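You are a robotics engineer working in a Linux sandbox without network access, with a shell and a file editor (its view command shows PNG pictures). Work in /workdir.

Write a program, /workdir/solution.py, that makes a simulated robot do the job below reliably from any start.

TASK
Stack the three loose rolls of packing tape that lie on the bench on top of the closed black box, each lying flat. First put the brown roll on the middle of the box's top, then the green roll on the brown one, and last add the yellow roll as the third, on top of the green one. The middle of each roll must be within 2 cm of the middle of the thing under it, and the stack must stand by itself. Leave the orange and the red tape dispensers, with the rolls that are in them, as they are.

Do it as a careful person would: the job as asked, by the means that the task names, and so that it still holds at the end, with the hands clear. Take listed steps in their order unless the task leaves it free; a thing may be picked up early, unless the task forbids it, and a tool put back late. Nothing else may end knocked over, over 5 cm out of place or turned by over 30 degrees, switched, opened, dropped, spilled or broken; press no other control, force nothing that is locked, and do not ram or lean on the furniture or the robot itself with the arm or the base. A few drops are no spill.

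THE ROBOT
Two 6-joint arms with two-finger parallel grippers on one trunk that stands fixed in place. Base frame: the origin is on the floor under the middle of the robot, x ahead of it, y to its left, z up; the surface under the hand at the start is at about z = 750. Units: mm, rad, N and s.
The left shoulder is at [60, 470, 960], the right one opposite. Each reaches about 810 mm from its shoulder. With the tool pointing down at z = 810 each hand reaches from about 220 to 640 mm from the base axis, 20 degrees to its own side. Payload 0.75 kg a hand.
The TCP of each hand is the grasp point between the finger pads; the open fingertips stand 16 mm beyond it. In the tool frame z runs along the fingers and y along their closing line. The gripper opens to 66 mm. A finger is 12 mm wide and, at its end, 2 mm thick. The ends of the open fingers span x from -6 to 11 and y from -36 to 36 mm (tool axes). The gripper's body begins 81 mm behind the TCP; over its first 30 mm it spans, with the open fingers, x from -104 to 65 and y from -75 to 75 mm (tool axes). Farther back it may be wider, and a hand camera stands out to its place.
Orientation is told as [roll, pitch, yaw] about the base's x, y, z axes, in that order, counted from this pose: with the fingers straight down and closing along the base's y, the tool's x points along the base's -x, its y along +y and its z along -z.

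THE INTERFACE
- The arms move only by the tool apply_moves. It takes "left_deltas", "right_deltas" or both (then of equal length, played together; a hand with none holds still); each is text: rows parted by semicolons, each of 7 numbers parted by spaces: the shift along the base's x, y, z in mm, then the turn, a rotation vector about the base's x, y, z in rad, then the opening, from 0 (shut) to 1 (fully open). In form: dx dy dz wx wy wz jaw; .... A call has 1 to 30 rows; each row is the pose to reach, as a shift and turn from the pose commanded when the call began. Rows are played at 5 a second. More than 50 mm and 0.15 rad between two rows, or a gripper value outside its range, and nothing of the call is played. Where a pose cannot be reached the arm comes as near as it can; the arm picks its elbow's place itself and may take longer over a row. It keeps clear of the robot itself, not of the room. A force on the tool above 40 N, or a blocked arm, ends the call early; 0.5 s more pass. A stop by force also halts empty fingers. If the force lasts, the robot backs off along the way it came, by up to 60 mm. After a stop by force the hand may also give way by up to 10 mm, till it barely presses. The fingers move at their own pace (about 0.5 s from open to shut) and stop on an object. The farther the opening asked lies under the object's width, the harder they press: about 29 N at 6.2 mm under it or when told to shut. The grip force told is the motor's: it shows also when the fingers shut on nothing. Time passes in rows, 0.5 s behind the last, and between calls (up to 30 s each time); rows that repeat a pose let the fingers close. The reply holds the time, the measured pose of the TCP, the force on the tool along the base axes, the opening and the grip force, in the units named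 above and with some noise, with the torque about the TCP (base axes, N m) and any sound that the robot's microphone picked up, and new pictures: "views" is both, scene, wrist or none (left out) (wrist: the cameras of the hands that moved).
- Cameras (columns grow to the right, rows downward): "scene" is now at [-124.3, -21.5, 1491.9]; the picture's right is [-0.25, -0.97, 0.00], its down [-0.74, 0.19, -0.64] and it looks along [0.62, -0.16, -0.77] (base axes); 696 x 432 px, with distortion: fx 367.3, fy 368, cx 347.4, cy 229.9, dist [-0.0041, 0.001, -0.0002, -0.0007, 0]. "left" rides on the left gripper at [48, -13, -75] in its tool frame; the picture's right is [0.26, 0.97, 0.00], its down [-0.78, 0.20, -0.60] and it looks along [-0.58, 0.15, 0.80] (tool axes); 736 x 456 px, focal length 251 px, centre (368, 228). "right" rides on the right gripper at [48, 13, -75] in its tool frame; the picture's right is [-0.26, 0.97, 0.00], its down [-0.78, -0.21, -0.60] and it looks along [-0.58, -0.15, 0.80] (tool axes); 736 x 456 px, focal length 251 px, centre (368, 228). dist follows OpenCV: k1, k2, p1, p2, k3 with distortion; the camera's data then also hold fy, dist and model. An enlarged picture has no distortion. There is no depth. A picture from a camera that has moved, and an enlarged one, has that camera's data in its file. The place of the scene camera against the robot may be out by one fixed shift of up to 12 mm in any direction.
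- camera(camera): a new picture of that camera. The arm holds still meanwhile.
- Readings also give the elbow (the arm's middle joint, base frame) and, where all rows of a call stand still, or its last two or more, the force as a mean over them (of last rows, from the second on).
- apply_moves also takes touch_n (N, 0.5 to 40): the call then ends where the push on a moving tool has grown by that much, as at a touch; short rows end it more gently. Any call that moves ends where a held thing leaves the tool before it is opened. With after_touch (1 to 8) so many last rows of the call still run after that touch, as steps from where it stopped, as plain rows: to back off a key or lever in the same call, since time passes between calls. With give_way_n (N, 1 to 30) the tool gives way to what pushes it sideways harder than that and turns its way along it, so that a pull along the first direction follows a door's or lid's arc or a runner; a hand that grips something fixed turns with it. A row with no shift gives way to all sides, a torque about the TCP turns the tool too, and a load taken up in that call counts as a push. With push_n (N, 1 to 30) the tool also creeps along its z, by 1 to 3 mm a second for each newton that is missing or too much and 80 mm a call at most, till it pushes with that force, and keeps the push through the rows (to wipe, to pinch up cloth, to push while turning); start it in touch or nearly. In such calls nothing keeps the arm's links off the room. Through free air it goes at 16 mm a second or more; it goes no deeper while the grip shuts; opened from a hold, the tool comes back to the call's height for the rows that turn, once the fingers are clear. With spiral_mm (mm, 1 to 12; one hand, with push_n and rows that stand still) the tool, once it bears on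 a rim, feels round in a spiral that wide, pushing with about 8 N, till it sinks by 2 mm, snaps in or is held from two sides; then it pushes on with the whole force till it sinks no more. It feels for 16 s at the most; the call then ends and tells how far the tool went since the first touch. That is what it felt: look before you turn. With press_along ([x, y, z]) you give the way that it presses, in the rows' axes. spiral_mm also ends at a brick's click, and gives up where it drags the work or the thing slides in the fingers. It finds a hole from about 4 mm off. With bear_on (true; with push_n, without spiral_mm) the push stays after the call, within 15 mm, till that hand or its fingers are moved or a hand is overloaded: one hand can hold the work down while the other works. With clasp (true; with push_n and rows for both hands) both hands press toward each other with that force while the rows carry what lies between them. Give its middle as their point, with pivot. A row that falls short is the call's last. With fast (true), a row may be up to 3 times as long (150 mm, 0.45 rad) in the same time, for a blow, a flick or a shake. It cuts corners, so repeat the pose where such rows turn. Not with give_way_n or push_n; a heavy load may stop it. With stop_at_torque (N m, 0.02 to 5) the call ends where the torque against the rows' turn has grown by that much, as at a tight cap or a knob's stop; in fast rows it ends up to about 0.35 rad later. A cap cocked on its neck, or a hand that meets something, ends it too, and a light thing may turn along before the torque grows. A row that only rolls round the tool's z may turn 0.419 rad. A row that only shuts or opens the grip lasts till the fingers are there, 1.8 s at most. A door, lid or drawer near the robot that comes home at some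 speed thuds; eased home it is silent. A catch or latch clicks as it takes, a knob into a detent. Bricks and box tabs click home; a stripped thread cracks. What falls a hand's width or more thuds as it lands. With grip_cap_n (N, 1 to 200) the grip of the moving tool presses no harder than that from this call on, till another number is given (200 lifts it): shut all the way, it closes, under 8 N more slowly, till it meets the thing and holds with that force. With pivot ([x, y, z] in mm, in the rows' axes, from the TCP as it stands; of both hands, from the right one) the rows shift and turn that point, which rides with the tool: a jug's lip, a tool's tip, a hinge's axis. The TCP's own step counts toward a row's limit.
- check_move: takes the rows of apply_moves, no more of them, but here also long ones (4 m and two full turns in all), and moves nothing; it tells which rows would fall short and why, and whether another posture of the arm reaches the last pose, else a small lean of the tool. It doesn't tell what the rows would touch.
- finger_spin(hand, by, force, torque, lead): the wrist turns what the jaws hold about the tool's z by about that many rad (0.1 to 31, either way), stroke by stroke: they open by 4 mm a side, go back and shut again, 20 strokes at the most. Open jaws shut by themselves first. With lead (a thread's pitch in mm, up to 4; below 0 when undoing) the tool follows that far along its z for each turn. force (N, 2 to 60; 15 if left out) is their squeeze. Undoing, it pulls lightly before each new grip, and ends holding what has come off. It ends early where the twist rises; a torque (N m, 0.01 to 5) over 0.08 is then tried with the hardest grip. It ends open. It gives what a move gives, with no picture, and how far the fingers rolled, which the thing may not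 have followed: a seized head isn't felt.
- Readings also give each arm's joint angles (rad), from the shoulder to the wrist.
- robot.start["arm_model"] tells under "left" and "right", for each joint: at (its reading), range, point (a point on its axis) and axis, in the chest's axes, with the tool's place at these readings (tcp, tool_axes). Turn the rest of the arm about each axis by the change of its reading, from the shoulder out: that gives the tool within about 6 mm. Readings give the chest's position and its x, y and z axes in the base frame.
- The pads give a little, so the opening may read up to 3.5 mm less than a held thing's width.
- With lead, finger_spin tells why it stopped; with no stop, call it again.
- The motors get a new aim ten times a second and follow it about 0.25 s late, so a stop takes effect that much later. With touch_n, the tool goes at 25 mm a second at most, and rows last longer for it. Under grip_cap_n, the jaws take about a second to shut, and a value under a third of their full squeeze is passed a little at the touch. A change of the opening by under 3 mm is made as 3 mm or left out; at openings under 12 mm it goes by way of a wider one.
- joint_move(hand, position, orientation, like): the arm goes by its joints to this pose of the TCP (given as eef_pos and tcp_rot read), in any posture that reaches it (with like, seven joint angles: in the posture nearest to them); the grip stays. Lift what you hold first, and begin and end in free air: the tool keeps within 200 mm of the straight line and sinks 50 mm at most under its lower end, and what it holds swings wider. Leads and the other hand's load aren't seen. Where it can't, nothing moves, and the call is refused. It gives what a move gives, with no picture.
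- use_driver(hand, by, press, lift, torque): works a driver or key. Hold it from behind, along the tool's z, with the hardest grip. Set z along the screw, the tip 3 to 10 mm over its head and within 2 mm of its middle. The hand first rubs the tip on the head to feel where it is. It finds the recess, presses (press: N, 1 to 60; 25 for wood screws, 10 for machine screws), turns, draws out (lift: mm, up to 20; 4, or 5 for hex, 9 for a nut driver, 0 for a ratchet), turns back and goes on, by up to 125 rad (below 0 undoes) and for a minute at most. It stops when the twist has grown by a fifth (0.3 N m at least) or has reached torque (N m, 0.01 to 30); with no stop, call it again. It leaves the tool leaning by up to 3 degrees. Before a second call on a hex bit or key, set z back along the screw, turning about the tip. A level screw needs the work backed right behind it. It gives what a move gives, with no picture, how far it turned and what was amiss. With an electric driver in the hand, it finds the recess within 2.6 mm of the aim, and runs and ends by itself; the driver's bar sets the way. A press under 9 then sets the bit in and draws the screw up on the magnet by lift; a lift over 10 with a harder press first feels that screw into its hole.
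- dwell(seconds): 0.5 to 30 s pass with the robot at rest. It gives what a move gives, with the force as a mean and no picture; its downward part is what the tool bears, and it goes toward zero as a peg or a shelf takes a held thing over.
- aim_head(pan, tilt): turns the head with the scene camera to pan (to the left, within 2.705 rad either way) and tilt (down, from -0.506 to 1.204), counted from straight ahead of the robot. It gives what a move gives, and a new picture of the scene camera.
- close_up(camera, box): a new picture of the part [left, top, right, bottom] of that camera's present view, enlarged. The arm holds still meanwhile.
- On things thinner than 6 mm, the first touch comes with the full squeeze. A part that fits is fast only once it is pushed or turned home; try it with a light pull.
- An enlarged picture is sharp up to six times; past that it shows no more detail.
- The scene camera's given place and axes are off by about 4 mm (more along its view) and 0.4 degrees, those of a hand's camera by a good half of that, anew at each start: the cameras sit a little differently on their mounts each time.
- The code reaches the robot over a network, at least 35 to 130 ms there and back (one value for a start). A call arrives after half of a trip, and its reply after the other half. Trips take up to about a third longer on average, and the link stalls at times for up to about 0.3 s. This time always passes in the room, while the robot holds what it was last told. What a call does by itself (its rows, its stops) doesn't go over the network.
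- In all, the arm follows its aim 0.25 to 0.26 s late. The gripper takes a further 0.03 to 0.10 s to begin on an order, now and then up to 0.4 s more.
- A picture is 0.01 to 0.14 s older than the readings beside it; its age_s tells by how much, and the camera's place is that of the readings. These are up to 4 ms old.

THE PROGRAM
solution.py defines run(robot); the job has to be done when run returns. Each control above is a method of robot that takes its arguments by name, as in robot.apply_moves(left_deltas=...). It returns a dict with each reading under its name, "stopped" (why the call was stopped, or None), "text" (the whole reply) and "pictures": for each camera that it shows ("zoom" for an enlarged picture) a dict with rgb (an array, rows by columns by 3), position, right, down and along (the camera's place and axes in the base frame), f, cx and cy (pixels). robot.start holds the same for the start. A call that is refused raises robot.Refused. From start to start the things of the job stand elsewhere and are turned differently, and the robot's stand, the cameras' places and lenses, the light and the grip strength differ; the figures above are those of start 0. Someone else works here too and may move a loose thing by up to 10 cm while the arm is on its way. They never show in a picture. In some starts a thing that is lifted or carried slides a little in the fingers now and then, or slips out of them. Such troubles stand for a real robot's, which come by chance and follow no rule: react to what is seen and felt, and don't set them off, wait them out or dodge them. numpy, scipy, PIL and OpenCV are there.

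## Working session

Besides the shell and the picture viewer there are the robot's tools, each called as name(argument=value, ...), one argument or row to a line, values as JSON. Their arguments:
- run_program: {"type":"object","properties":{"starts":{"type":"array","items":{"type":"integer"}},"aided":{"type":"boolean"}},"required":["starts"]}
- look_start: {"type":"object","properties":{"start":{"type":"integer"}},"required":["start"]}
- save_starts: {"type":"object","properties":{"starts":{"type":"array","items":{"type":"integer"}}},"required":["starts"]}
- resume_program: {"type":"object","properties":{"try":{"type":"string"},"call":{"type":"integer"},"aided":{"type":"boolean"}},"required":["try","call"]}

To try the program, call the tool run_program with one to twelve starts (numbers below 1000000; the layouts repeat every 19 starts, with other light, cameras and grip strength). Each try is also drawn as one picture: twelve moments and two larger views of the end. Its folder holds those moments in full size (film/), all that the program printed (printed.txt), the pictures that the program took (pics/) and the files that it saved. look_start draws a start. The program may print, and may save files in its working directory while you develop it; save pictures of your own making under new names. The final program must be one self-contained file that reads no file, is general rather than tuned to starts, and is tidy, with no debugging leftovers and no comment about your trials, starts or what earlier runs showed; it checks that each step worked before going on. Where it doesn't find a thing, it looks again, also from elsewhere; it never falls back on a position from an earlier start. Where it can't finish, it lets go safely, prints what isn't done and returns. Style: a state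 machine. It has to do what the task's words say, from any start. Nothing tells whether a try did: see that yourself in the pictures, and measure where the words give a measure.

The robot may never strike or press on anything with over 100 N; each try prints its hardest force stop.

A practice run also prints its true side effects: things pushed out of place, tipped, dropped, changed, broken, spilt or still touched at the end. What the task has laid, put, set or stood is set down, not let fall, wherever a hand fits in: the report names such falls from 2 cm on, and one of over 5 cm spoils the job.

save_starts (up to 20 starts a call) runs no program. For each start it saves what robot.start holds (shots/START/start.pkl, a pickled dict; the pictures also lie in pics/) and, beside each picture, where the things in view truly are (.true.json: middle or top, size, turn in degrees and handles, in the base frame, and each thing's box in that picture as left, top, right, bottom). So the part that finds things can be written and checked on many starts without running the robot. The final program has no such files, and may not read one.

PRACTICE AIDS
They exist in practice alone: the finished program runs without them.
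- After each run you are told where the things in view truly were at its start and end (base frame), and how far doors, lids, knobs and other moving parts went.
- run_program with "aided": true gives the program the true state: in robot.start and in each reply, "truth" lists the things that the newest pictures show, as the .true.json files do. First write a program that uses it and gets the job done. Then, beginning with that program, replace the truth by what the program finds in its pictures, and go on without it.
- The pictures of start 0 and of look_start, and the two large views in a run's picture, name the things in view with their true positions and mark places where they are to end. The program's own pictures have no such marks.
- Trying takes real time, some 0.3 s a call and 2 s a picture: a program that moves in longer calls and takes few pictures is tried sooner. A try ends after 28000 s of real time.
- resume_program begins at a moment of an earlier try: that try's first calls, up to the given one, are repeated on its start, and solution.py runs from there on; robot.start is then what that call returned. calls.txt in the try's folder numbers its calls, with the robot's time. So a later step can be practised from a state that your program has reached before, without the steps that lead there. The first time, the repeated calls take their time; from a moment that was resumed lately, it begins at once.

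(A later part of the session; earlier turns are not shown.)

```bash
cd /workdir && wc -l src/*.py && cat build.sh && cat src/head.py src/hand.py
```

```text
  105 src/aided.py
   45 src/dev.py
  189 src/hand.py
   93 src/head.py
  370 src/job.py
  351 src/vision.py
  264 src/world.py
 1417 total
#!/bin/bash
cd /workdir; cat src/head.py src/vision.py src/hand.py src/world.py src/job.py > core.py
if [ "$1" = final ]; then cp core.py solution.py; else cat core.py src/dev.py $1 > solution.py; fi
python3 -m py_compile solution.py
"""Stack the brown, the green and the yellow roll of tape on the black box.

A roll is wider than the jaws, so it is taken by its wall: one finger in the hole, one outside.
Things are found by fitting their known shapes to the edges and colours of the pictures. The
scene camera surveys the bench and guides a roll onto the stack; the hand's camera guides the
grip and watches the roll in the fingers. Lengths are in mm, angles in rad.
"""

from dataclasses import dataclass
from itertools import product

import cv2
import numpy as np
from scipy.spatial.transform import Rotation

UP = np.array([0.0, 0.0, 1.0])

# The things of the job.
ORDER = ("brown", "green", "yellow")
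ROLL_RADIUS = {"brown": 51.3, "green": 53.3, "yellow": 51.2}
ROLL_HEIGHT, HOLE_RADIUS, CORE_RADIUS = 48.0, 38.2, 41.1
BOX_WIDTH, BOX_HEIGHT = 128.2, 100.0
BENCH_Z = 750.0
BENCH_X, BENCH_Y = (200.0, 820.0), (-700.0, 650.0)

# Ranges of hue (degrees) and saturation after white balance; "hub" is a dispenser's plastic.
PAINTS = {"brown": (12, 34, 0.27, 1.0), "green": (100, 165, 0.15, 1.0),
          "yellow": (47, 72, 0.40, 1.0), "hub": (-20, 40, 0.65, 1.0)}

# The robot.
SHOULDER = {"left": np.array([60.0, 470.0, 960.0]), "right": np.array([60.0, -470.0, 960.0])}
PARKED = {"left": np.array([300.0, 400.0, 1060.0, 0, 0, 0]), "right": np.array([300.0, -460.0, 1060.0, 0, 0, 0])}
UPPER_ARM, FOREARM, HAND_LENGTH = 306.0, 300.0, 200.0
EASY_REACH, FULL_REACH = 535.0, 590.0       # from the shoulder to the wrist
PLATE_X, PLATE_Z = 185.0, 835.0             # the front edge of the plate that the arms stand on
FINGERS_DOWN = np.diag([-1.0, 1.0, -1.0])
FULL_OPENING = 66.0
SINK_LAG, RISE_LAG = 7.0, 12.0              # how far joint friction keeps the hand behind its command
BEARING_LAG = 15.0                          # further behind than this, the hand bears on something
TOUCH_FORCE = 9.0                           # N upward on a sinking hand, more than friction gives

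# How the job is done.
GRIP_OPENING, RELEASE_OPENING = 44.0, 50.0
GRIP_DEPTH = 20.0                           # of the TCP under the roll's face
LOOK_BACK, READY_BACK = 105.0, 52.0         # stops on the way to a grip
HOVER_GAP = 38.0
GAPS_ON_FLAT = (-2.0, 2.5)                  # the gap to aim at when laying, and the largest to let go at
GAPS_ON_ROLL = (4.0, 6.5)                   # a gripped roll must not squeeze the one under it aside
CLUTTER_HEIGHT = 80.0
AIM_TOLERANCE, STACK_TOLERANCE = 6.0, 13.0
THINNEST_WALL, THICKEST_WALL = 7.0, 27.0    # the opening of fingers that hold a roll
HOPELESS = 80.0                             # a cost above which a hand pose is not tried
MOST_SETBACKS, SPARE_SETBACKS = 14, 6       # the spare ones serve only to set a held roll down


def unit(v):
    return v / np.linalg.norm(v, axis=-1, keepdims=True)


def dot(a, b):
    return (a * b).sum(-1)


def heading(angle):
    return np.stack([np.cos(angle), np.sin(angle), 0 * angle], -1)


def apart(a, b):
    """The level distance between points or poses."""
    return np.linalg.norm(a[..., :2] - b[..., :2], axis=-1)


def turn_between(a, b):
    """The shortest turn that takes the unit vector a to b, as a rotation vector."""
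    axis = np.cross(a, b)
    sine = np.linalg.norm(axis, axis=-1, keepdims=True)
    return axis / np.maximum(sine, 1e-9) * np.arctan2(sine, dot(a, b)[..., None])


def shifted(pose, shift):
    return np.r_[pose[:3] + shift, pose[3:]]


def grid(x_range, y_range, step, z):
    x, y = np.meshgrid(np.arange(*x_range, step), np.arange(*y_range, step))
    return np.stack([x, y, np.full(x.shape, float(z))], -1)


def combine(places, turns):
    """Every place with every turn, as poses."""
    return np.hstack([np.repeat(places, len(turns), 0), np.tile(turns, (len(places), 1))])


# ---------------------------------------------------------------- the hand and the arm
# A hand pose is the TCP, the tool's lean from straight down (a level rotation vector) and its yaw.
# A grip is the pose of a roll in the tool's frame.

def tool_axes(poses):
    lean = np.concatenate([poses[..., 3:5], 0 * poses[..., 5:]], -1)
    return (Rotation.from_rotvec(lean) * Rotation.from_rotvec(poses[..., 5:] * UP)).as_matrix() @ FINGERS_DOWN


def hand_pose(hand, position, axes):
    """The pose with these axes, its yaw counted so that the wrist never has to pass its stop."""
    lean = turn_between(-UP, axes[..., 2])
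    level = Rotation.from_rotvec(-lean).as_matrix() @ axes @ FINGERS_DOWN
    outward = position - HAND_LENGTH * axes[..., 2] - SHOULDER[hand]
    bearing = np.arctan2(outward[..., 1], outward[..., 0])
    yaw = bearing + (np.arctan2(level[..., 1, 0], level[..., 0, 0]) - bearing + np.pi) % (2 * np.pi) - np.pi
    return np.concatenate([position, lean[..., :2], yaw[..., None]], -1)


def wall_grip(colour, side, lean):
    """The grip on a roll's wall, with the roll to one side and the fingers leaning along the wall."""
    axis = np.array([-np.sin(lean), 0, -np.cos(lean)])
    wall = np.array([-2.5, side * (HOLE_RADIUS + ROLL_RADIUS[colour]) / 2, 0])
    return np.r_[-wall - axis * (ROLL_HEIGHT / 2 - GRIP_DEPTH * np.cos(lean)), axis]


def tilt_of(roll):
    return np.arccos(min(abs(roll[5]), 1))


def grip_on(pose, roll):
    axes = tool_axes(pose)
    return np.r_[(roll[:3] - pose[:3]) @ axes, roll[3:] @ axes]


def roll_in(pose, grip):
    axes = tool_axes(pose)
    return np.r_[pose[:3] + axes @ grip[:3], axes @ grip[3:]]


def pose_for(hand, grip, roll, like, spin=0.0):
    """The hand pose nearest to `like` that has this grip on the roll, then spun about the roll's axis."""
    axes = tool_axes(like)
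    turn = Rotation.from_rotvec(np.multiply.outer(spin, roll[3:])) * Rotation.from_rotvec(
        turn_between(axes @ grip[3:], roll[3:]))
    axes = turn.as_matrix() @ axes
    return hand_pose(hand, roll[:3] - axes @ grip[:3], axes)


def backed_off(poses, distance):
    return np.concatenate([poses[..., :3] - distance * tool_axes(poses)[..., 2], poses[..., 3:]], -1)


def raised(poses, height):
    return poses + [0, 0, height, 0, 0, 0]


def limbs(hand, poses):
    """The wrist's place, its distance from the shoulder, and the directions of forearm and elbow axis."""
    wrist = poses[..., :3] - HAND_LENGTH * tool_axes(poses)[..., 2]
    outward = wrist - SHOULDER[hand]
    reach = np.linalg.norm(outward, axis=-1)
    bend = np.arccos(np.minimum((reach ** 2 + FOREARM ** 2 - UPPER_ARM ** 2) / (2 * reach * FOREARM), 1))
    slope = (np.arcsin(outward[..., 2] / reach) - bend)[..., None]
    level = unit(outward * [1, 1, 0])
    return wrist, reach, level * np.cos(slope) + UP * np.sin(slope), np.cross(UP, level)


def excess(value, limit, scale):
    return (np.maximum(value - limit, 0) / scale) ** 2


def strain(hand, poses):
    """A cost that grows as the arm nears its full reach, a joint's stop or a straight wrist."""
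    axes = tool_axes(poses)
    fingers = axes[..., 2]
    wrist, reach, forearm, elbow_axis = limbs(hand, poses)
    wrist_axis = unit(np.cross(forearm, fingers) + 1e-9)
    pitch = np.arccos(np.clip(dot(forearm, fingers), -1, 1))
    twist = np.arccos(np.clip(dot(wrist_axis, elbow_axis), -1, 1))
    spin = np.arccos(np.clip(dot(wrist_axis, axes[..., 1]), -1, 1))
    elbow_rise = (wrist - FOREARM * forearm - SHOULDER[hand])[..., 2]
    return (excess(reach, EASY_REACH, 22) + excess(reach, FULL_REACH - 12, 2) + excess(-reach, -240, 15)
            + excess(-elbow_rise, -75, 5) + excess(pitch, 1.95, 0.04) + excess(-pitch, -0.5, 0.08)
            + excess(twist, 1.2, 0.2) + excess(spin, 2.4, 0.1) + 0.12 * spin ** 2)


def within_reach(hand, pose):
    """The pose, drawn level toward the shoulder as far as the arm needs."""
    outward = limbs(hand, pose)[0] - SHOULDER[hand]
    most = np.sqrt(max((FULL_REACH - 10) ** 2 - outward[2] ** 2, 0))
    return shifted(pose, -unit(outward * [1, 1, 0]) * max(np.linalg.norm(outward[:2]) - most, 0))


def hand_balls(hand, poses, opening, load=None):
    """Balls that cover the fingers, the gripper, the forearm and any load: their centres and radii."""
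    eye = -13 if hand == "left" else 13
    balls = [(2, side * (opening / 2 + out), z, radius) for side in (-1, 1)
             for out, z, radius in ((2, 10, 6), (5, -5, 9), (9, -20, 13), (15, -40, 19), (15, -64, 21))]
    balls += [(0, y, -106, 27) for y in (-52, -18, 18, 52)]
    balls += [(-84, 0, -112, 33), (-45, 0, -125, 20), (56, eye, -82, 17), (36, eye, -102, 11),
              (0, 0, -145, 35), (0, 0, -195, 42)]
    if load is not None:
        shape, grip = load
        balls += [(*corner, 8) for corner in shape.corners(grip, -7)[::2]]
    balls = np.array(balls, float)
    wrist, _, forearm, _ = limbs(hand, poses)
    centres = poses[..., None, :3] + balls[:, :3] @ np.swapaxes(tool_axes(poses), -1, -2)
    arm = wrist[..., None, :] - np.array([[60], [125], [190]]) * forearm[..., None, :]
    return np.concatenate([centres, arm], -2), np.r_[balls[:, 3], 42, 42, 42]


def steps(start, stops, stride):
    """Poses from the start through the stops, no more than a stride or a small turn apart."""
    poses = []
    for stop in stops:
        way = stop - start
        count = int(np.ceil(max(np.linalg.norm(way[:3]) / stride, np.linalg.norm(way[3:]) / 0.11, 1)))
        poses += [start + way * (k + 1) / count for k in range(count)]
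        start = stop
    return np.array(poses)


class Arm:
    """One arm: its last readings, and the pose that it is commanded to."""

    def __init__(self, robot, hand):
        self.robot, self.hand = robot, hand
        self.read(robot.start)
        self.command = self.pose.copy()
        self.jaw = FULL_OPENING

    def read(self, reply):
        axes = Rotation.from_euler("xyz", reply[self.hand + "_tcp_rot"]).as_matrix() @ FINGERS_DOWN
        self.pose = hand_pose(self.hand, np.array(reply[self.hand + "_eef_pos"], float), axes)
        self.opening = reply[self.hand + "_opening"]
        self.upward_force = reply[self.hand + "_ft_force"][2]

    @property
    def lag(self):
        """How far the hand stands above its command."""
        return self.pose[2] - self.command[2]

    @property
    def shortfall(self):
        """How far the hand stands from its command."""
        return np.linalg.norm((self.pose - self.command)[:3])

    def play(self, poses):
        """Command the hand through the poses in one call, and give the reply."""
        poses = np.vstack([poses, poses[-1]])
        turns = Rotation.from_matrix(tool_axes(poses) @ tool_axes(self.command).T).as_rotvec()
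        rows = np.c_[poses[:, :3] - self.command[:3], turns, np.full(len(poses), self.jaw / FULL_OPENING)]
        text = "; ".join(" ".join(f"{value:.4f}" for value in row) for row in rows)
        reply = self.robot.apply_moves(**{self.hand + "_deltas": text})
        self.read(reply)
        self.command = self.pose.copy() if reply["stopped"] else poses[-1]
        return reply

    def move(self, stops, jaw=None, stride=35.0):
        """Take the hand through the stops. False if it was stopped, or fell short and has come back."""
        self.jaw = self.jaw if jaw is None else jaw
        poses = steps(self.command, stops, stride)
        for first in range(0, len(poses), 22):
            start, part = self.command, poses[first:first + 22]
            reply = self.play(part)
            if reply["stopped"]:
                return False
            if "out of reach" in reply["text"] and self.shortfall > 25:
                self.play(np.vstack([part[::-1], start]))
                return False
        return True

    def correct(self, *poses, stride):
        """Move on by as much as these poses lie from the measured one."""
        return self.move([self.command + pose - self.pose for pose in poses], stride=stride)

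    def set_jaw(self, opening):
        self.move([self.command], jaw=opening)

    def rise(self, height):
        return self.move([within_reach(self.hand, raised(self.pose, height + RISE_LAG))], stride=20.0)

    def look(self):
        view = View(self.robot.camera(camera=self.hand)["pictures"][self.hand])
        view.hide_fingers()
        return view
```

```bash
cd /workdir && cat src/job.py
```

```text
# ---------------------------------------------------------------- the job

class Job:
    """The state machine. Each state does one step, checks it, and returns the next state."""

    def __init__(self, robot):
        self.robot = robot
        self.arms = {hand: Arm(robot, hand) for hand in SHOULDER}
        self.head = Head(robot)
        self.bench = None           # the last survey
        self.plan = None
        self.holding = False
        self.shift = np.zeros(3)    # from the scene camera's reckoning to that of the arms
        self.laid = set()           # the rolls that were last let go resting in their seat
        self.failed = []            # hand poses at which taking or laying has failed
        self.setbacks = 0
        self.trouble = None

    def run(self):
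        state = self.clear_view
        while state is not None:
            try:
                state = state()
            except self.robot.Refused as refusal:
                state = self.retry(f"the robot refused a call ({refusal})")

    # ---- helpers

    @property
    def arm(self):
        return self.arms[self.plan.hand]

    @property
    def held(self):
        """The pose of the held roll, in the scene camera's reckoning."""
        return shifted(roll_in(self.arm.pose, self.plan.grip), -self.shift)

    @property
    def gap(self):
        """How high the held roll is over its seat."""
        return self.held[2] - self.plan.seat[2]

    def dropped(self):
        return self.holding and self.arm.opening < THINNEST_WALL

    def note(self, trouble, weight=1):
        print(trouble)
        self.trouble = trouble
        self.setbacks += weight

    def retry(self, trouble, weight=1):
        """Note what went wrong, and begin again with a look at the bench."""
        self.note(trouble, weight)
        if self.setbacks <= MOST_SETBACKS + SPARE_SETBACKS:
            return self.clear_view
        return self.let_go if self.holding else self.give_up

    def travel(self, arm, goal, lift=0.0, jaw=None, stride=35.0):
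        """Take a hand, and what it holds, over everything to the goal."""
        load = (Roll(self.plan.colour), self.plan.grip) if self.holding and arm is self.arm else None
        return arm.move(route(self.bench, self.shift, arm, goal, load, lift), jaw, stride)

    def park(self, arm):
        """Take a hand aside. There it hangs free, so a large shortfall means that the command has drifted."""
        goal = PARKED[arm.hand]
        if np.linalg.norm((arm.pose - goal)[:3]) < 35:
            return True
        if self.bench is None:
            return arm.move([within_reach(arm.hand, raised(arm.pose, max(goal[2] - arm.pose[2], 0))), goal])
        arrived = self.travel(arm, goal)
        if arrived and arm.shortfall > 20:
            arm.command = arm.pose.copy()
        return arrived

    def sight_roll(self, expected, spread, tilt, least=0.38):
        """The roll as the hand's camera sees it, in the arm's reckoning, or None."""
        return measure(self.arm.look(), Roll(self.plan.colour), expected, [spread] * 3 + [tilt] * 3, least, 4000)

    def sight_load(self):
        """Measure by the scene camera how the roll sits in the fingers.

        Gives whether the roll was seen, and the picture with the hand and the roll hidden.
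        """
        shape, hand = Roll(self.plan.colour), shifted(self.arm.pose, -self.shift)
        view = self.head.close_up(self.plan.seat[:3] - 25 * UP, 135)
        view.hide_balls(*hand_balls(self.arm.hand, hand, self.arm.opening))
        roll = measure(view, shape, self.held, [8, 8, 6, 0.06, 0.06, 0.02], 0.55, 3000)
        if roll is None:
            roll = measure(view, shape, self.held, [13, 13, 13, 0.3, 0.3, 0.1], 0.4, 16000)
        if roll is not None:
            self.plan.grip = grip_on(hand, roll)
        view.hide_body(shape.corners(self.held, 2))
        return roll is not None, view

    def seat_is_there(self, view):
        """Whether the thing that is to carry the roll still stands where the survey saw it."""
        if self.plan.level is None:
            return True
        if self.plan.level == 0:
            shape, pose, spread = Box(), self.bench.box, [8, 8, 3, 0.08]
        else:
            below = ORDER[self.plan.level - 1]
            shape, pose, spread = Roll(below, True), self.bench.rolls[below], [6, 6, 1, 0.005, 0.005, 0.005]
        now = measure(view, shape, pose, spread, 0.35, 800)
        return now is not None and apart(view.at_height(now[:3], pose[2]), pose) < 8

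    def aim_load(self, gap):
        """The hand pose that makes the held roll lie level, so far over its seat."""
        goal = shifted(self.plan.seat, self.shift + gap * UP)
        return pose_for(self.arm.hand, self.plan.grip, goal, self.arm.pose)

    def sound_levels(self):
        """How many rolls, from the bottom up, were set down in their order and lie well."""
        bench, level = self.bench, 0
        while (level < bench.stacked and ORDER[level] in self.laid and ORDER[level] in bench.rolls
               and apart(bench.rolls[ORDER[level]], bench.seat(level)) < STACK_TOLERANCE):
            level += 1
        return level

    # ---- states: looking and deciding

    def clear_view(self):
        """Take both hands out of the scene camera's way."""
        for arm in self.arms.values():
            if not self.park(arm) and not self.dropped():
                arm.rise(30)
                return self.retry(f"the {arm.hand} hand was stopped on its way aside")
        return self.lost_roll if self.dropped() else self.survey

    def survey(self):
        """Find the box, the stack on it and the loose rolls; turn the head if something is missing."""
        bench = None
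        for aim in range(len(Head.AIMS)):
            self.head.aim(aim)
            overview = self.head.overview()
            if bench is None:
                bench, first_view = self.head.find_stack(overview), overview
            if bench is not None:
                for colour in ORDER:
                    if colour not in bench.rolls and not (self.holding and colour == self.plan.colour):
                        bench.find_roll(colour, overview, self.head.close_up)
                if len(bench.rolls) + self.holding == len(ORDER):
                    break
        self.head.aim(0)
        if bench is None:
            return self.set_aside if self.holding else self.retry("the black box was not found", 4)
        bench.level_box(first_view)
        bench.map_clutter(first_view)
        self.bench = bench
        return self.choose if len(bench.rolls) + self.holding == len(ORDER) or self.holding else self.search

    def search(self):
        """Look behind the box for a missing roll with the hands' cameras, from either side."""
        bench = self.bench
        area = [(middle - 260, middle + 260) for middle in bench.box[:2] + [100, 0]]
        for hand, side in (("right", -1), ("left", 1)):
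            missing = [colour for colour in ORDER if colour not in bench.rolls]
            if missing:
                arm = self.arms[hand]
                self.travel(arm, within_reach(hand, np.r_[bench.box[:3] + [50, 170 * side, 200], 0, 0, 0]))
                view = arm.look()
                seen, score = fit(view, Box(), shifted(bench.box, self.shift), [18, 18, 10, 0.06], 4000)
                view.position -= (seen - bench.box)[:3] if score > 0.3 else self.shift
                for colour in missing:
                    bench.find_roll(colour, view, lambda _: view, area)
                self.park(arm)
        return self.choose

    def choose(self):
        """Decide which roll goes where next."""
        bench, level = self.bench, self.sound_levels()
        if level == len(ORDER):
            return self.finish
        if self.setbacks > MOST_SETBACKS:
            return self.set_aside if self.holding else self.give_up
        colour = ORDER[level]
        in_the_way = bench.in_the_way(level)
        if self.holding:
            if self.plan.colour != colour or in_the_way:
                return self.set_aside
            self.plan.seat, self.plan.level = bench.seat(level), level
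            return self.carry
        if colour in self.laid:
            self.laid.discard(colour)
            self.note(f"the {colour} roll no longer lies well in the stack")
        if in_the_way:
            colour, seat, level = in_the_way, np.r_[bench.rolls[in_the_way][:3], UP], None
        elif colour in bench.rolls:
            seat = bench.seat(level)
        else:
            return self.retry(f"the {colour} roll was not found", 4)
        self.plan = plan_transfer(bench, colour, seat, level, self.failed)
        if self.plan.cost > HOPELESS:
            return self.retry(f"no safe grip on the {colour} roll is within reach", 4)
        print(f"taking the {colour} roll with the {self.plan.hand} hand")
        return self.approach

    # ---- states: taking a roll

    def approach(self):
        """Bring the open fingers over the roll's wall, guided by the hand's camera."""
        arm, plan = self.arm, self.plan
        surveyed = roll_in(plan.pick, plan.grip)
        if not self.travel(arm, backed_off(plan.pick, LOOK_BACK), jaw=GRIP_OPENING):
            self.failed.append(plan.pick)
            return self.retry(f"the hand was stopped on its way to the {plan.colour} roll")
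        roll = self.sight_roll(surveyed, 11, 0.05)
        for _ in range(4):
            if roll is None or np.linalg.norm((roll - surveyed)[:3]) > 35:
                return self.retry(f"the {plan.colour} roll is not where it was")
            plan.pick = pose_for(arm.hand, plan.grip, roll, plan.pick)
            ready = backed_off(plan.pick, READY_BACK)
            off = (ready - arm.pose)[:3] @ tool_axes(ready)
            if np.hypot(*off[:2]) < 7 and off[2] < 12:
                self.shift = (roll - surveyed)[:3]
                return self.take
            arm.correct(backed_off(ready, max(-off[2], 0)), stride=20.0)
            roll = self.sight_roll(roll, 5, 0.03)
        self.failed.append(plan.pick)
        return self.retry(f"the hand did not come to rest over the {plan.colour} roll")

    def take(self):
        """Lower the fingers astride the wall, see that they are, and shut them."""
        arm, plan = self.arm, self.plan
        expected = roll_in(plan.pick, plan.grip)
        for _ in range(3):
            back = min(READY_BACK - 10, np.linalg.norm((plan.pick - arm.pose)[:3]))
            arm.correct(backed_off(plan.pick, back), plan.pick, stride=10.0)
            roll = self.sight_roll(expected, 3, 0.012, 0.3)
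            if roll is None:
                break
            plan.pick = pose_for(arm.hand, plan.grip, roll, arm.pose)
            off = (plan.pick - arm.pose)[:3] @ tool_axes(plan.pick)
            if np.hypot(*off[:2]) > 13:
                break
            if off[2] < 6:
                arm.set_jaw(0)
                if not THINNEST_WALL < arm.opening < THICKEST_WALL:
                    break
                plan.grip = grip_on(arm.pose, roll) - [0, off[1], 0, 0, 0, 0]
                self.holding = True
                self.laid.discard(plan.colour)
                del self.bench.rolls[plan.colour]
                return self.lift
            if arm.lag > BEARING_LAG + 5:
                break
        self.failed.append(plan.pick)
        arm.set_jaw(GRIP_OPENING)
        arm.move([within_reach(arm.hand, raised(backed_off(arm.pose, 60), RISE_LAG))], stride=20.0)
        return self.retry(f"the fingers did not get hold of the {plan.colour} roll")

    def lift(self):
        """Raise the roll off what it lay on."""
        self.arm.rise(25)
        if self.dropped():
            return self.lost_roll
        return self.set_aside if self.plan.level is None else self.carry

    # ---- states: laying it down

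    def set_aside(self):
        """Give the held roll a seat on the bare bench."""
        self.plan.seat, self.plan.level = spare_seat(self.bench, self.plan, self.failed), None
        return self.carry

    def carry(self):
        """Bring the roll to hover over its seat."""
        arm, plan = self.arm, self.plan
        poses, costs = ways_to_lay(self.bench, arm.hand, plan.colour, plan.grip, plan.seat, self.failed)
        if costs.min() > HOPELESS:
            self.note(f"the {plan.colour} roll cannot be laid down in this grip")
            return self.let_go if plan.level is None else self.set_aside
        goal = poses[np.argmin(costs + 0.1 * (poses[:, 5] - arm.pose[5]) ** 2)]
        arrived = self.travel(arm, shifted(goal, self.shift * [0.5, 0.5, 1] + HOVER_GAP * UP), 40, stride=28.0)
        if self.dropped():
            return self.lost_roll
        if not arrived:
            self.failed.append(goal)
            arm.rise(30)
            return self.retry(f"the hand was stopped while carrying the {plan.colour} roll", 2)
        return self.align

    def align(self):
        """Centre and level the hovering roll over its seat, by the scene camera."""
        arm, plan = self.arm, self.plan
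        for _ in range(4):
            seen, view = self.sight_load()
            if not seen and plan.level is not None:
                self.note(f"the {plan.colour} roll cannot be seen over the stack")
                return self.set_aside
            if tilt_of(self.held) > 0.25 and self.setbacks <= MOST_SETBACKS:
                self.note(f"the {plan.colour} roll has turned in the fingers")
                return self.carry
            if not self.seat_is_there(view):
                return self.retry(f"the seat of the {plan.colour} roll is not where it was")
            if apart(self.held, plan.seat) < AIM_TOLERANCE and tilt_of(self.held) < 0.06:
                break
            arm.correct(self.aim_load(max(self.gap, 22)), stride=10.0)
            if self.dropped():
                return self.lost_roll
        return self.lower

    def lower(self):
        """Ease the roll down, until it is seen or felt to be in its seat."""
        arm, plan = self.arm, self.plan
        on_bench = plan.level is None
        goal, low_enough = GAPS_ON_ROLL if plan.level else GAPS_ON_FLAT
        seen = True
        for _ in range(9):
            if self.gap > goal + 15:
                arm.correct(self.aim_load(goal + 8), stride=6.0)
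            else:
                arm.correct(self.aim_load(goal) if seen else raised(arm.pose, -6), stride=2.0)
            if self.dropped():
                return self.lost_roll
            seen, view = self.sight_load()
            if not (seen or on_bench):
                break
            touches = self.gap < 9 and arm.upward_force > TOUCH_FORCE
            bears = self.gap < (25 if on_bench else 9) and arm.lag > BEARING_LAG
            if (seen and self.gap < low_enough) or touches or bears:
                if on_bench or (apart(self.held, plan.seat) < STACK_TOLERANCE and self.seat_is_there(view)):
                    return self.release
                break
            if arm.lag > BEARING_LAG + 5:
                break
        arm.rise(40)
        return self.retry(f"the {plan.colour} roll did not come to rest in its seat")

    def release(self):
        """Open the fingers and draw them straight up out of the roll."""
        self.arm.set_jaw(RELEASE_OPENING)
        self.holding = False
        self.bench.rolls[self.plan.colour] = self.plan.seat
        if self.plan.level is not None:
            self.laid.add(self.plan.colour)
        self.arm.rise(60)
        return self.clear_view

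    def lost_roll(self):
        """The roll has left the fingers: get clear of it and let it come to rest."""
        self.holding = False
        self.arm.set_jaw(RELEASE_OPENING)
        self.arm.rise(90)
        self.robot.dwell(seconds=2.0)
        return self.retry(f"the {self.plan.colour} roll slipped out of the fingers")

    # ---- states: the end

    def let_go(self):
        """No seat could be reached: lower the roll by feel onto what is under it, and leave it there."""
        arm, self.holding = self.arm, False
        while arm.lag < BEARING_LAG and arm.command[2] > self.bench.height:
            if not arm.move([raised(arm.command, -10)], stride=3.0):
                break
        arm.set_jaw(RELEASE_OPENING)
        arm.rise(90)
        return self.give_up

    def finish(self):
        offsets = [apart(self.bench.rolls[colour], self.bench.seat(level)) for level, colour in enumerate(ORDER)]
        print("done; off the middle by " + ", ".join(f"{c} {o:.0f} mm" for c, o in zip(ORDER, offsets)))

    def give_up(self):
        left = ORDER[self.sound_levels():] if self.bench else ORDER
        print(f"not done: {self.trouble}; still to be stacked: {', '.join(left)}")


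def run(robot):
    Job(robot).run()
```

```bash
cd /workdir && cat src/world.py src/dev.py
```

```text
# ---------------------------------------------------------------- what is on the bench

FLAT = UP[None]
TILTS = (0.35, 0.7, 1.1, np.pi / 2)
CELL = 4.0


@dataclass
class Bench:
    """What one survey showed, in the scene camera's reckoning."""

    eye: np.ndarray             # the scene camera's place
    box: np.ndarray
    rolls: dict                 # colour: pose, of all rolls that were found
    stacked: int                # how many of them, in their order, lie one on another on the box
    clutter: np.ndarray = None  # for each cell of the bench, the distance to anything else

    @property
    def height(self):
        return self.box[2] - BOX_HEIGHT

    def seat(self, level):
        """The pose in which the roll of this level is to lie."""
        below = self.rolls[ORDER[level - 1]] if level else self.box
        return np.r_[below[:2], self.box[2] + ROLL_HEIGHT * (level + 0.5), UP]

    def masked(self, view):
        """The view, without what the box and the stack hide in it."""
        view.hide_body(Box.corners(self.box), view.depth(self.box[:3]) + 25)
        for colour in ORDER[:self.stacked]:
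            view.hide_body(Roll(colour).corners(self.rolls[colour]), view.depth(self.rolls[colour][:3]) + 40)
        return view

    def bears(self, shape, pose):
        """Whether a roll in this pose would rest on the bench, or lie over the box or another roll."""
        return (abs(shape.corners(pose)[:, 2].min() - self.height) < 22
                or any(apart(pose, below) < 80 and pose[2] > below[2] for below in [self.box, *self.rolls.values()]))

    def find_roll(self, colour, view, closer, area=(BENCH_X, BENCH_Y)):
        """Look for a loose roll: flat on the bench first, then leaning, on edge or on the box.

        `closer` gives a better view of a likely place. True if the roll was found.
        """
        shape, view = Roll(colour), self.masked(view)
        flat = [(grid(*area, 6, self.height + ROLL_HEIGHT / 2), FLAT, [4, 4, 4, 0.03, 0.03, 0.001])]
        axes = [np.sin(tilt) * heading(np.arange(0, 2 * np.pi, np.pi / 9)) + np.cos(tilt) * UP for tilt in TILTS]
        odd = [(grid(*area, 10, self.height + shape.radius * np.sin(tilt) + ROLL_HEIGHT / 2 * np.cos(tilt)),
                turns, [8, 8, 10, 0.15, 0.15, 0.15]) for tilt, turns in zip(TILTS, axes)]
        odd += [(grid((-80, 81), (-80, 81), 8, ROLL_HEIGHT * (level + 0.7)) + self.box[:3],
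                 np.vstack([FLAT, axes[0], axes[-1]]), [8, 8, 12, 0.15, 0.15, 0.15]) for level in range(3)]
        for searches, most in ((flat, 4), (odd, 2)):
            fits = [(*fit(view, shape, guess, spread, 500), spread) for places, turns, spread in searches
                    for guess in candidates(view, shape, places, turns, most)]
            fits = [f for f in fits if f[1] > 0.35 and shape.looks_right(view, f[0]) and self.bears(shape, f[0])]
            for guess, _, spread in sorted(fits, key=lambda f: -f[1])[:3]:
                pose = measure(self.masked(closer(guess)), shape, guess, spread, 0.47, 800)
                if pose is not None and self.bears(shape, pose):
                    self.rolls[colour] = np.r_[pose[:3], pose[3:] * (-1 if pose[5] < 0 else 1)]
                    return True
        return False

    def level_box(self, view):
        """Set the box's distance from the camera by the flat rolls, whose edges tell it better."""
        tops = [pose[2] - ROLL_HEIGHT * (ORDER.index(colour) + 0.5) if colour in ORDER[:self.stacked]
                else pose[2] - ROLL_HEIGHT / 2 + BOX_HEIGHT for colour, pose in self.rolls.items() if pose[5] > 0.998]
        tops = [top for top in tops if abs(top - self.box[2]) < 20]
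        if tops:
            self.box[:3] = view.at_height(self.box[:3], np.median(tops))

    def map_clutter(self, view):
        """Mark the cells over which something dark or coloured stands that is not a thing of the job."""
        known = view.outline(Box.corners(self.box, 5))
        for colour, pose in self.rolls.items():
            known |= view.outline(Roll(colour).corners(pose, 5))
        busy = (view.value < 0.3 * view.light) | ((view.saturation > 0.3) & (view.value > 40))
        busy, known = (busy & ~known).astype(np.float32), known.astype(np.float32)
        layers = [view.project(grid(BENCH_X, BENCH_Y, CELL, self.height + z)) for z in (10, 28, 46)]
        seen = np.array([view.sample(busy, pixels)[..., 0] > 0.5 for pixels in layers])
        unseen = np.array([view.sample(known, pixels)[..., 0] > 0.5 for pixels in layers])
        taken = (seen.any(0) & ((seen | unseen).sum(0) >= 2) & (seen | unseen)[0]).astype(np.uint8)
        taken = cv2.morphologyEx(taken, cv2.MORPH_OPEN, np.ones((3, 3), np.uint8))
        self.clutter = CELL * cv2.distanceTransform(1 - taken, cv2.DIST_L2, 5)

    def distance(self, points, without=None):
        """How far points are from the box, the rolls and the robot's plate."""
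        distance = np.minimum(Box.distance(self.box, points),
                              solid_distance(points[..., 0] - PLATE_X, points[..., 2] - PLATE_Z))
        for colour, pose in self.rolls.items():
            if colour != without:
                distance = np.minimum(distance, Roll(colour).distance(pose, points))
        return distance

    def clutter_distance(self, points):
        level = View.sample(self.clutter, (points[..., :2] - [BENCH_X[0], BENCH_Y[0]]) / CELL)[..., 0]
        return solid_distance(level, points[..., 2] - self.height - CLUTTER_HEIGHT)

    def crowding(self, balls, without=None):
        """A cost for each hand pose that grows as its balls come near to anything."""
        centres, radii = balls
        solid = (self.distance(centres, without) - radii).min(-1)
        clutter = (self.clutter_distance(centres) - radii).min(-1)
        floor = (centres[..., 2] - self.height - radii).min(-1)
        return (excess(-solid, -28, 10) + excess(-solid, -6, 2) + excess(-clutter, -28, 13) + excess(-floor, -8, 2))

    def in_the_way(self, level):
        """The topmost later roll that lies on the box or on the roll of this level, or None."""
        supports = [self.box] + [raised(pose, 20) for colour, pose in self.rolls.items() if colour == ORDER[level]]
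        others = [colour for colour in ORDER[level + 1:] if colour in self.rolls and any(
            apart(self.rolls[colour], below) < 85 and self.rolls[colour][2] > below[2] for below in supports)]
        return max(others, key=lambda colour: self.rolls[colour][2], default=None)


class Head:
    """The scene camera."""

    AIMS = ((-0.05, 0.88), (0.3, 0.85), (-0.4, 0.85))

    def __init__(self, robot):
        self.robot, self.view, self.aimed = robot, None, None

    def aim(self, index):
        if index != self.aimed:
            pan, tilt = self.AIMS[index]
            self.view = View(self.robot.aim_head(pan=pan, tilt=tilt)["pictures"]["scene"])
            self.aimed = index

    def close_up(self, point, half_height=85):
        """An enlarged picture round a point, at least so many mm to each side."""
        size = np.array([self.view.width, self.view.height])
        half = np.minimum(size / self.view.height * half_height * self.view.scale(point[:3]), size / 2)
        middle = np.clip(self.view.project(point[:3]), half, size - half)
        box = [int(value) for value in np.r_[middle - half, middle + half]]
        view = View(self.robot.close_up(camera="scene", box=box)["pictures"]["zoom"], self.view.white)
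        view.hide_body(np.array([[x, y, PLATE_Z] for x in (0, PLATE_X + 5) for y in (-550, 550)]), 0)
        return view

    def overview(self):
        pan = self.AIMS[self.aimed][0]
        return self.close_up(self.view.position * [1, 1, 0] + 560 * heading(np.array(pan)) + BENCH_Z * UP, 330)

    def find_stack(self, overview):
        """A bench with the box and the rolls that are stacked on it, or None."""
        places = grid((BENCH_X[0] + 40, BENCH_X[1]), BENCH_Y, 10, BENCH_Z + BOX_HEIGHT)
        fits = [fit(overview, Box(), guess, [8, 8, 8, 0.1], 600)
                for guess in candidates(overview, Box(), places, np.arange(0, np.pi / 2, np.pi / 18)[:, None], 4)]
        for guess, score in sorted(fits, key=lambda f: -f[1]):
            if score > 0.35:
                view = self.close_up(guess[:3] + 15 * UP, 140)
                box = measure(view, Box(), guess, [5, 5, 6, 0.04], 0.4)
                if box is not None:
                    stack = self.read_stack(view, box)
                    return Bench(view.position, box, dict(zip(ORDER, stack)), len(stack))
        return None

    @staticmethod
    def read_stack(view, box):
        """The poses of the rolls that lie in their order on the box, from the bottom up."""
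        unmasked = view.clear_to.copy()
        for level in (2, 1, 0):
            shape = Roll(ORDER[level])
            places = grid((-70, 71), (-70, 71), 5, ROLL_HEIGHT * (level + 0.5)) + box[:3]
            for guess in candidates(view, shape, places, FLAT, 1):
                top = measure(view, shape, guess, [5, 5, 5, 0.03, 0.03, 0.001], 0.45, 800)
                if top is None or abs(top[2] - guess[2]) > 18:
                    continue
                stack = [top]
                for colour in ORDER[:level][::-1]:
                    view.hide_body(Roll(colour).corners(stack[0], -3))
                    below = np.r_[stack[0][:3] - ROLL_HEIGHT * UP, UP]
                    stack.insert(0, measure(view, Roll(colour, True), below, [9, 9, 1, 0.005, 0.005, 0.001], 0.2))
                    if stack[0] is None:
                        break
                else:
                    return stack
                view.clear_to = unmasked.copy()
        return []


# ---------------------------------------------------------------- planning

SPINS = np.radians(np.arange(0, 360, 10))
LEANS = np.radians([0, 12, -12, 22, -22, 33, -33, 45, -45])


@dataclass
class Plan:
    colour: str
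    hand: str
    grip: np.ndarray        # the roll in the tool's frame
    pick: np.ndarray        # the hand pose for taking it
    seat: np.ndarray        # the roll's pose at its goal, as the scene camera reckons
    level: int              # the goal's level on the box, or None on the bench
    cost: float


def repeats(poses, failed):
    """A cost for hand poses that are like some which have failed."""
    return sum(3 * (np.linalg.norm((poses - pose) / [25, 25, 25, 0.3, 0.3, 0.6], axis=1) < 1) for pose in failed)


def ways_to_take(bench, hand, colour, grip, failed):
    """The hand poses that have this grip on the roll, and the cost of each."""
    roll = bench.rolls[colour]
    faces = [roll] if roll[5] > 0.5 else [roll, roll * [1, 1, 1, -1, -1, -1]]
    poses = np.vstack([pose_for(hand, grip, face, PARKED[hand], SPINS) for face in faces])
    costs = strain(hand, poses) + 0.5 * strain(hand, raised(poses, 80)) + excess(np.hypot(*poses.T[3:5]), 0.85, 0.05)
    for back in (0, READY_BACK, LOOK_BACK):
        costs += bench.crowding(hand_balls(hand, backed_off(poses, back), GRIP_OPENING), colour) * (0.3 if back else 1)
    return poses, costs + repeats(poses, failed)


def ways_to_lay(bench, hand, colour, grip, seat, failed):
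    """The hand poses that lay the roll in the seat, and the cost of each, which grows as it hides the roll."""
    poses = pose_for(hand, grip, seat, PARKED[hand], SPINS)
    centres, radii = hand_balls(hand, poses, RELEASE_OPENING)
    points, _, weights = Roll(colour).edges(seat[None], bench.eye, 16)
    points = points[weights > 0.6]
    offsets = centres[:, :, None] - points
    ahead = dot(offsets, unit(bench.eye - points))
    hidden = ((ahead > 0) & (dot(offsets, offsets) - ahead ** 2 < radii[:, None] ** 2)).any(1).mean(1)
    costs = np.maximum(strain(hand, poses), strain(hand, raised(poses, 55))) + excess(hidden, 0.3, 0.2)
    return poses, costs + bench.crowding((centres, radii), colour) + repeats(poses, failed)


def plan_transfer(bench, colour, seat, level, failed):
    """The easiest hand and grip that can take the roll and also lay it in its seat."""
    plans = []
    for hand, side, lean in product(SHOULDER, (1, -1), LEANS):
        grip = wall_grip(colour, side, lean)
        picks, costs = ways_to_take(bench, hand, colour, grip, failed)
        cost = costs.min() + ways_to_lay(bench, hand, colour, grip, seat, failed)[1].min() + (lean / 0.35) ** 2
        plans.append(Plan(colour, hand, grip, picks[costs.argmin()], seat, level, cost))
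    return min(plans, key=lambda plan: plan.cost)


def spare_seat(bench, plan, failed):
    """A seat on the bare bench that is roomy, in plain view and easy to reach in the plan's grip."""
    spots = grid((300, 560), (-420, 421), 28, bench.height + ROLL_HEIGHT / 2).reshape(-1, 3)
    room = np.minimum(bench.distance(spots), bench.clutter_distance(spots))
    behind_box = (spots[:, 0] > bench.box[0]) & (np.abs(spots[:, 1] - bench.box[1]) < 150)
    seats = combine(spots, FLAT)
    costs = [ways_to_lay(bench, plan.hand, plan.colour, plan.grip, seat, failed)[1].min() for seat in seats]
    return seats[np.argmin(costs + excess(-room, -110, 15) + excess(-room, -78, 1) + 3 * behind_box)]


def route(bench, shift, arm, goal, load=None, lift=0.0):
    """Stops that lead over everything to the goal and reach it from above."""
    hand = arm.hand
    start = within_reach(hand, raised(arm.pose, lift))
    best, widest = None, -np.inf
    for height in np.arange(min(start[2], goal[2]), 1130, 20):
        first = within_reach(hand, raised(start, max(height - start[2], 0)))
        second = within_reach(hand, raised(goal, max(height - goal[2], 20)))
        centres, radii = hand_balls(hand, steps(first, [first, second], 15), max(arm.jaw, arm.opening), load)
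        centres = centres - shift
        room = np.minimum(bench.distance(centres, load and load[0].colour), bench.clutter_distance(centres) + 10)
        room = (np.minimum(room, centres[..., 2] - bench.height) - radii).min()
        if room > widest:
            best, widest = [start, first, second], room
        if room > 34:
            break
    return [raised(stop, max(RISE_LAG, -arm.lag)) for stop in best] + [raised(goal, -SINK_LAG)]




# ---- DEV
import pickle as _pk, time as _tm
_LOG=[]; _NOTE=open('notes.txt','w'); _ST={'s':''}
np.set_printoptions(suppress=True,linewidth=200,precision=2)
def _note(*a): print(*a,file=_NOTE,flush=True)
class _Spy:
    def __init__(s,r): s.r=r; s.start=r.start; s.Refused=r.Refused
    def __getattr__(s,n):
        def f(**k):
            r=getattr(s.r,n)(**k); _LOG.append((n,_ST['s'],k,r))
            if r.get('truth'): _ST['T']=r['truth']
            if n=='apply_moves':
                h='left' if 'left_deltas' in k else 'right'
                _note(f" {len(_LOG)} move {h[0]} t{r['time_s']}",np.round(r[h+'_eef_pos']),'F',np.round(r[h+'_ft_force']),'o',r[h+'_opening'],(r['stopped'] or '')[:110],*[l[:90] for l in r['text'].split('\n') if 'reach' in l or 'sound' in l or 'heard' in l])
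            return r
        return f
_measure=measure
def measure(view,shape,guess,spread,least=0.4,tries=2000):
    pose,score=fit(view,shape,guess,spread,tries); ok=shape.looks_right(view,pose)
    T=[t for t in _ST.get('T',[]) if t['name']==('tape box' if shape.colour=='black' else 'tape roll')]
    tx=''
    if T:
        c=[np.array(t['centre'])+(50*UP if shape.colour=='black' else 0) for t in T]; i=np.argmin([np.linalg.norm(x-pose[:3]) for x in c]); tx=f"err {np.round(pose[:3]-c[i],1)} true {c[i]} tilt {T[i]['tilt']}"
    _note(f"   {len(_LOG)} see {shape.colour}{'*' if getattr(shape,'covered',0) else ''} {'cam' if view.focal[0]==251 else 'scn'} {np.round(pose[:3],1)} {pose[3:5]} d{np.linalg.norm((pose-guess)[:3]):.0f} s{score:.2f} {'' if ok else 'NOTRIGHT'} {'' if score>=least else 'LOW'} {tx}")
    return pose if score>=least and ok else None
def _wrap(n):
    f=getattr(Job,n)
    def g(self):
        _ST['s']=n; t=_tm.process_time(); _note(n.upper(), *([self.plan.hand,'cost %.1f'%self.plan.cost,'grip',self.plan.grip,'pick',self.plan.pick] if n=='approach' else []))
        if _HOOK: _HOOK(self,n)
        r=f(self); t=_tm.process_time()-t
        if t>4: _note('   cpu',round(t,1))
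        return r
    setattr(Job,n,g)
_move=Arm.move
def _mv(self,*a,**k):
    r=_move(self,*a,**k); _note('      lag (%.0f) %.0f'%(np.linalg.norm((self.pose-self.command)[:3]),self.lag)); return r
Arm.move=_mv
_HOOK=None
for _n in 'clear_view survey search set_aside choose approach take lift carry align lower release lost_roll let_go finish give_up'.split(): _wrap(_n)
def run(robot):
    try: Job(_Spy(robot)).run()
    finally: _pk.dump((robot.start,_LOG),open('log.pkl','wb'))
```

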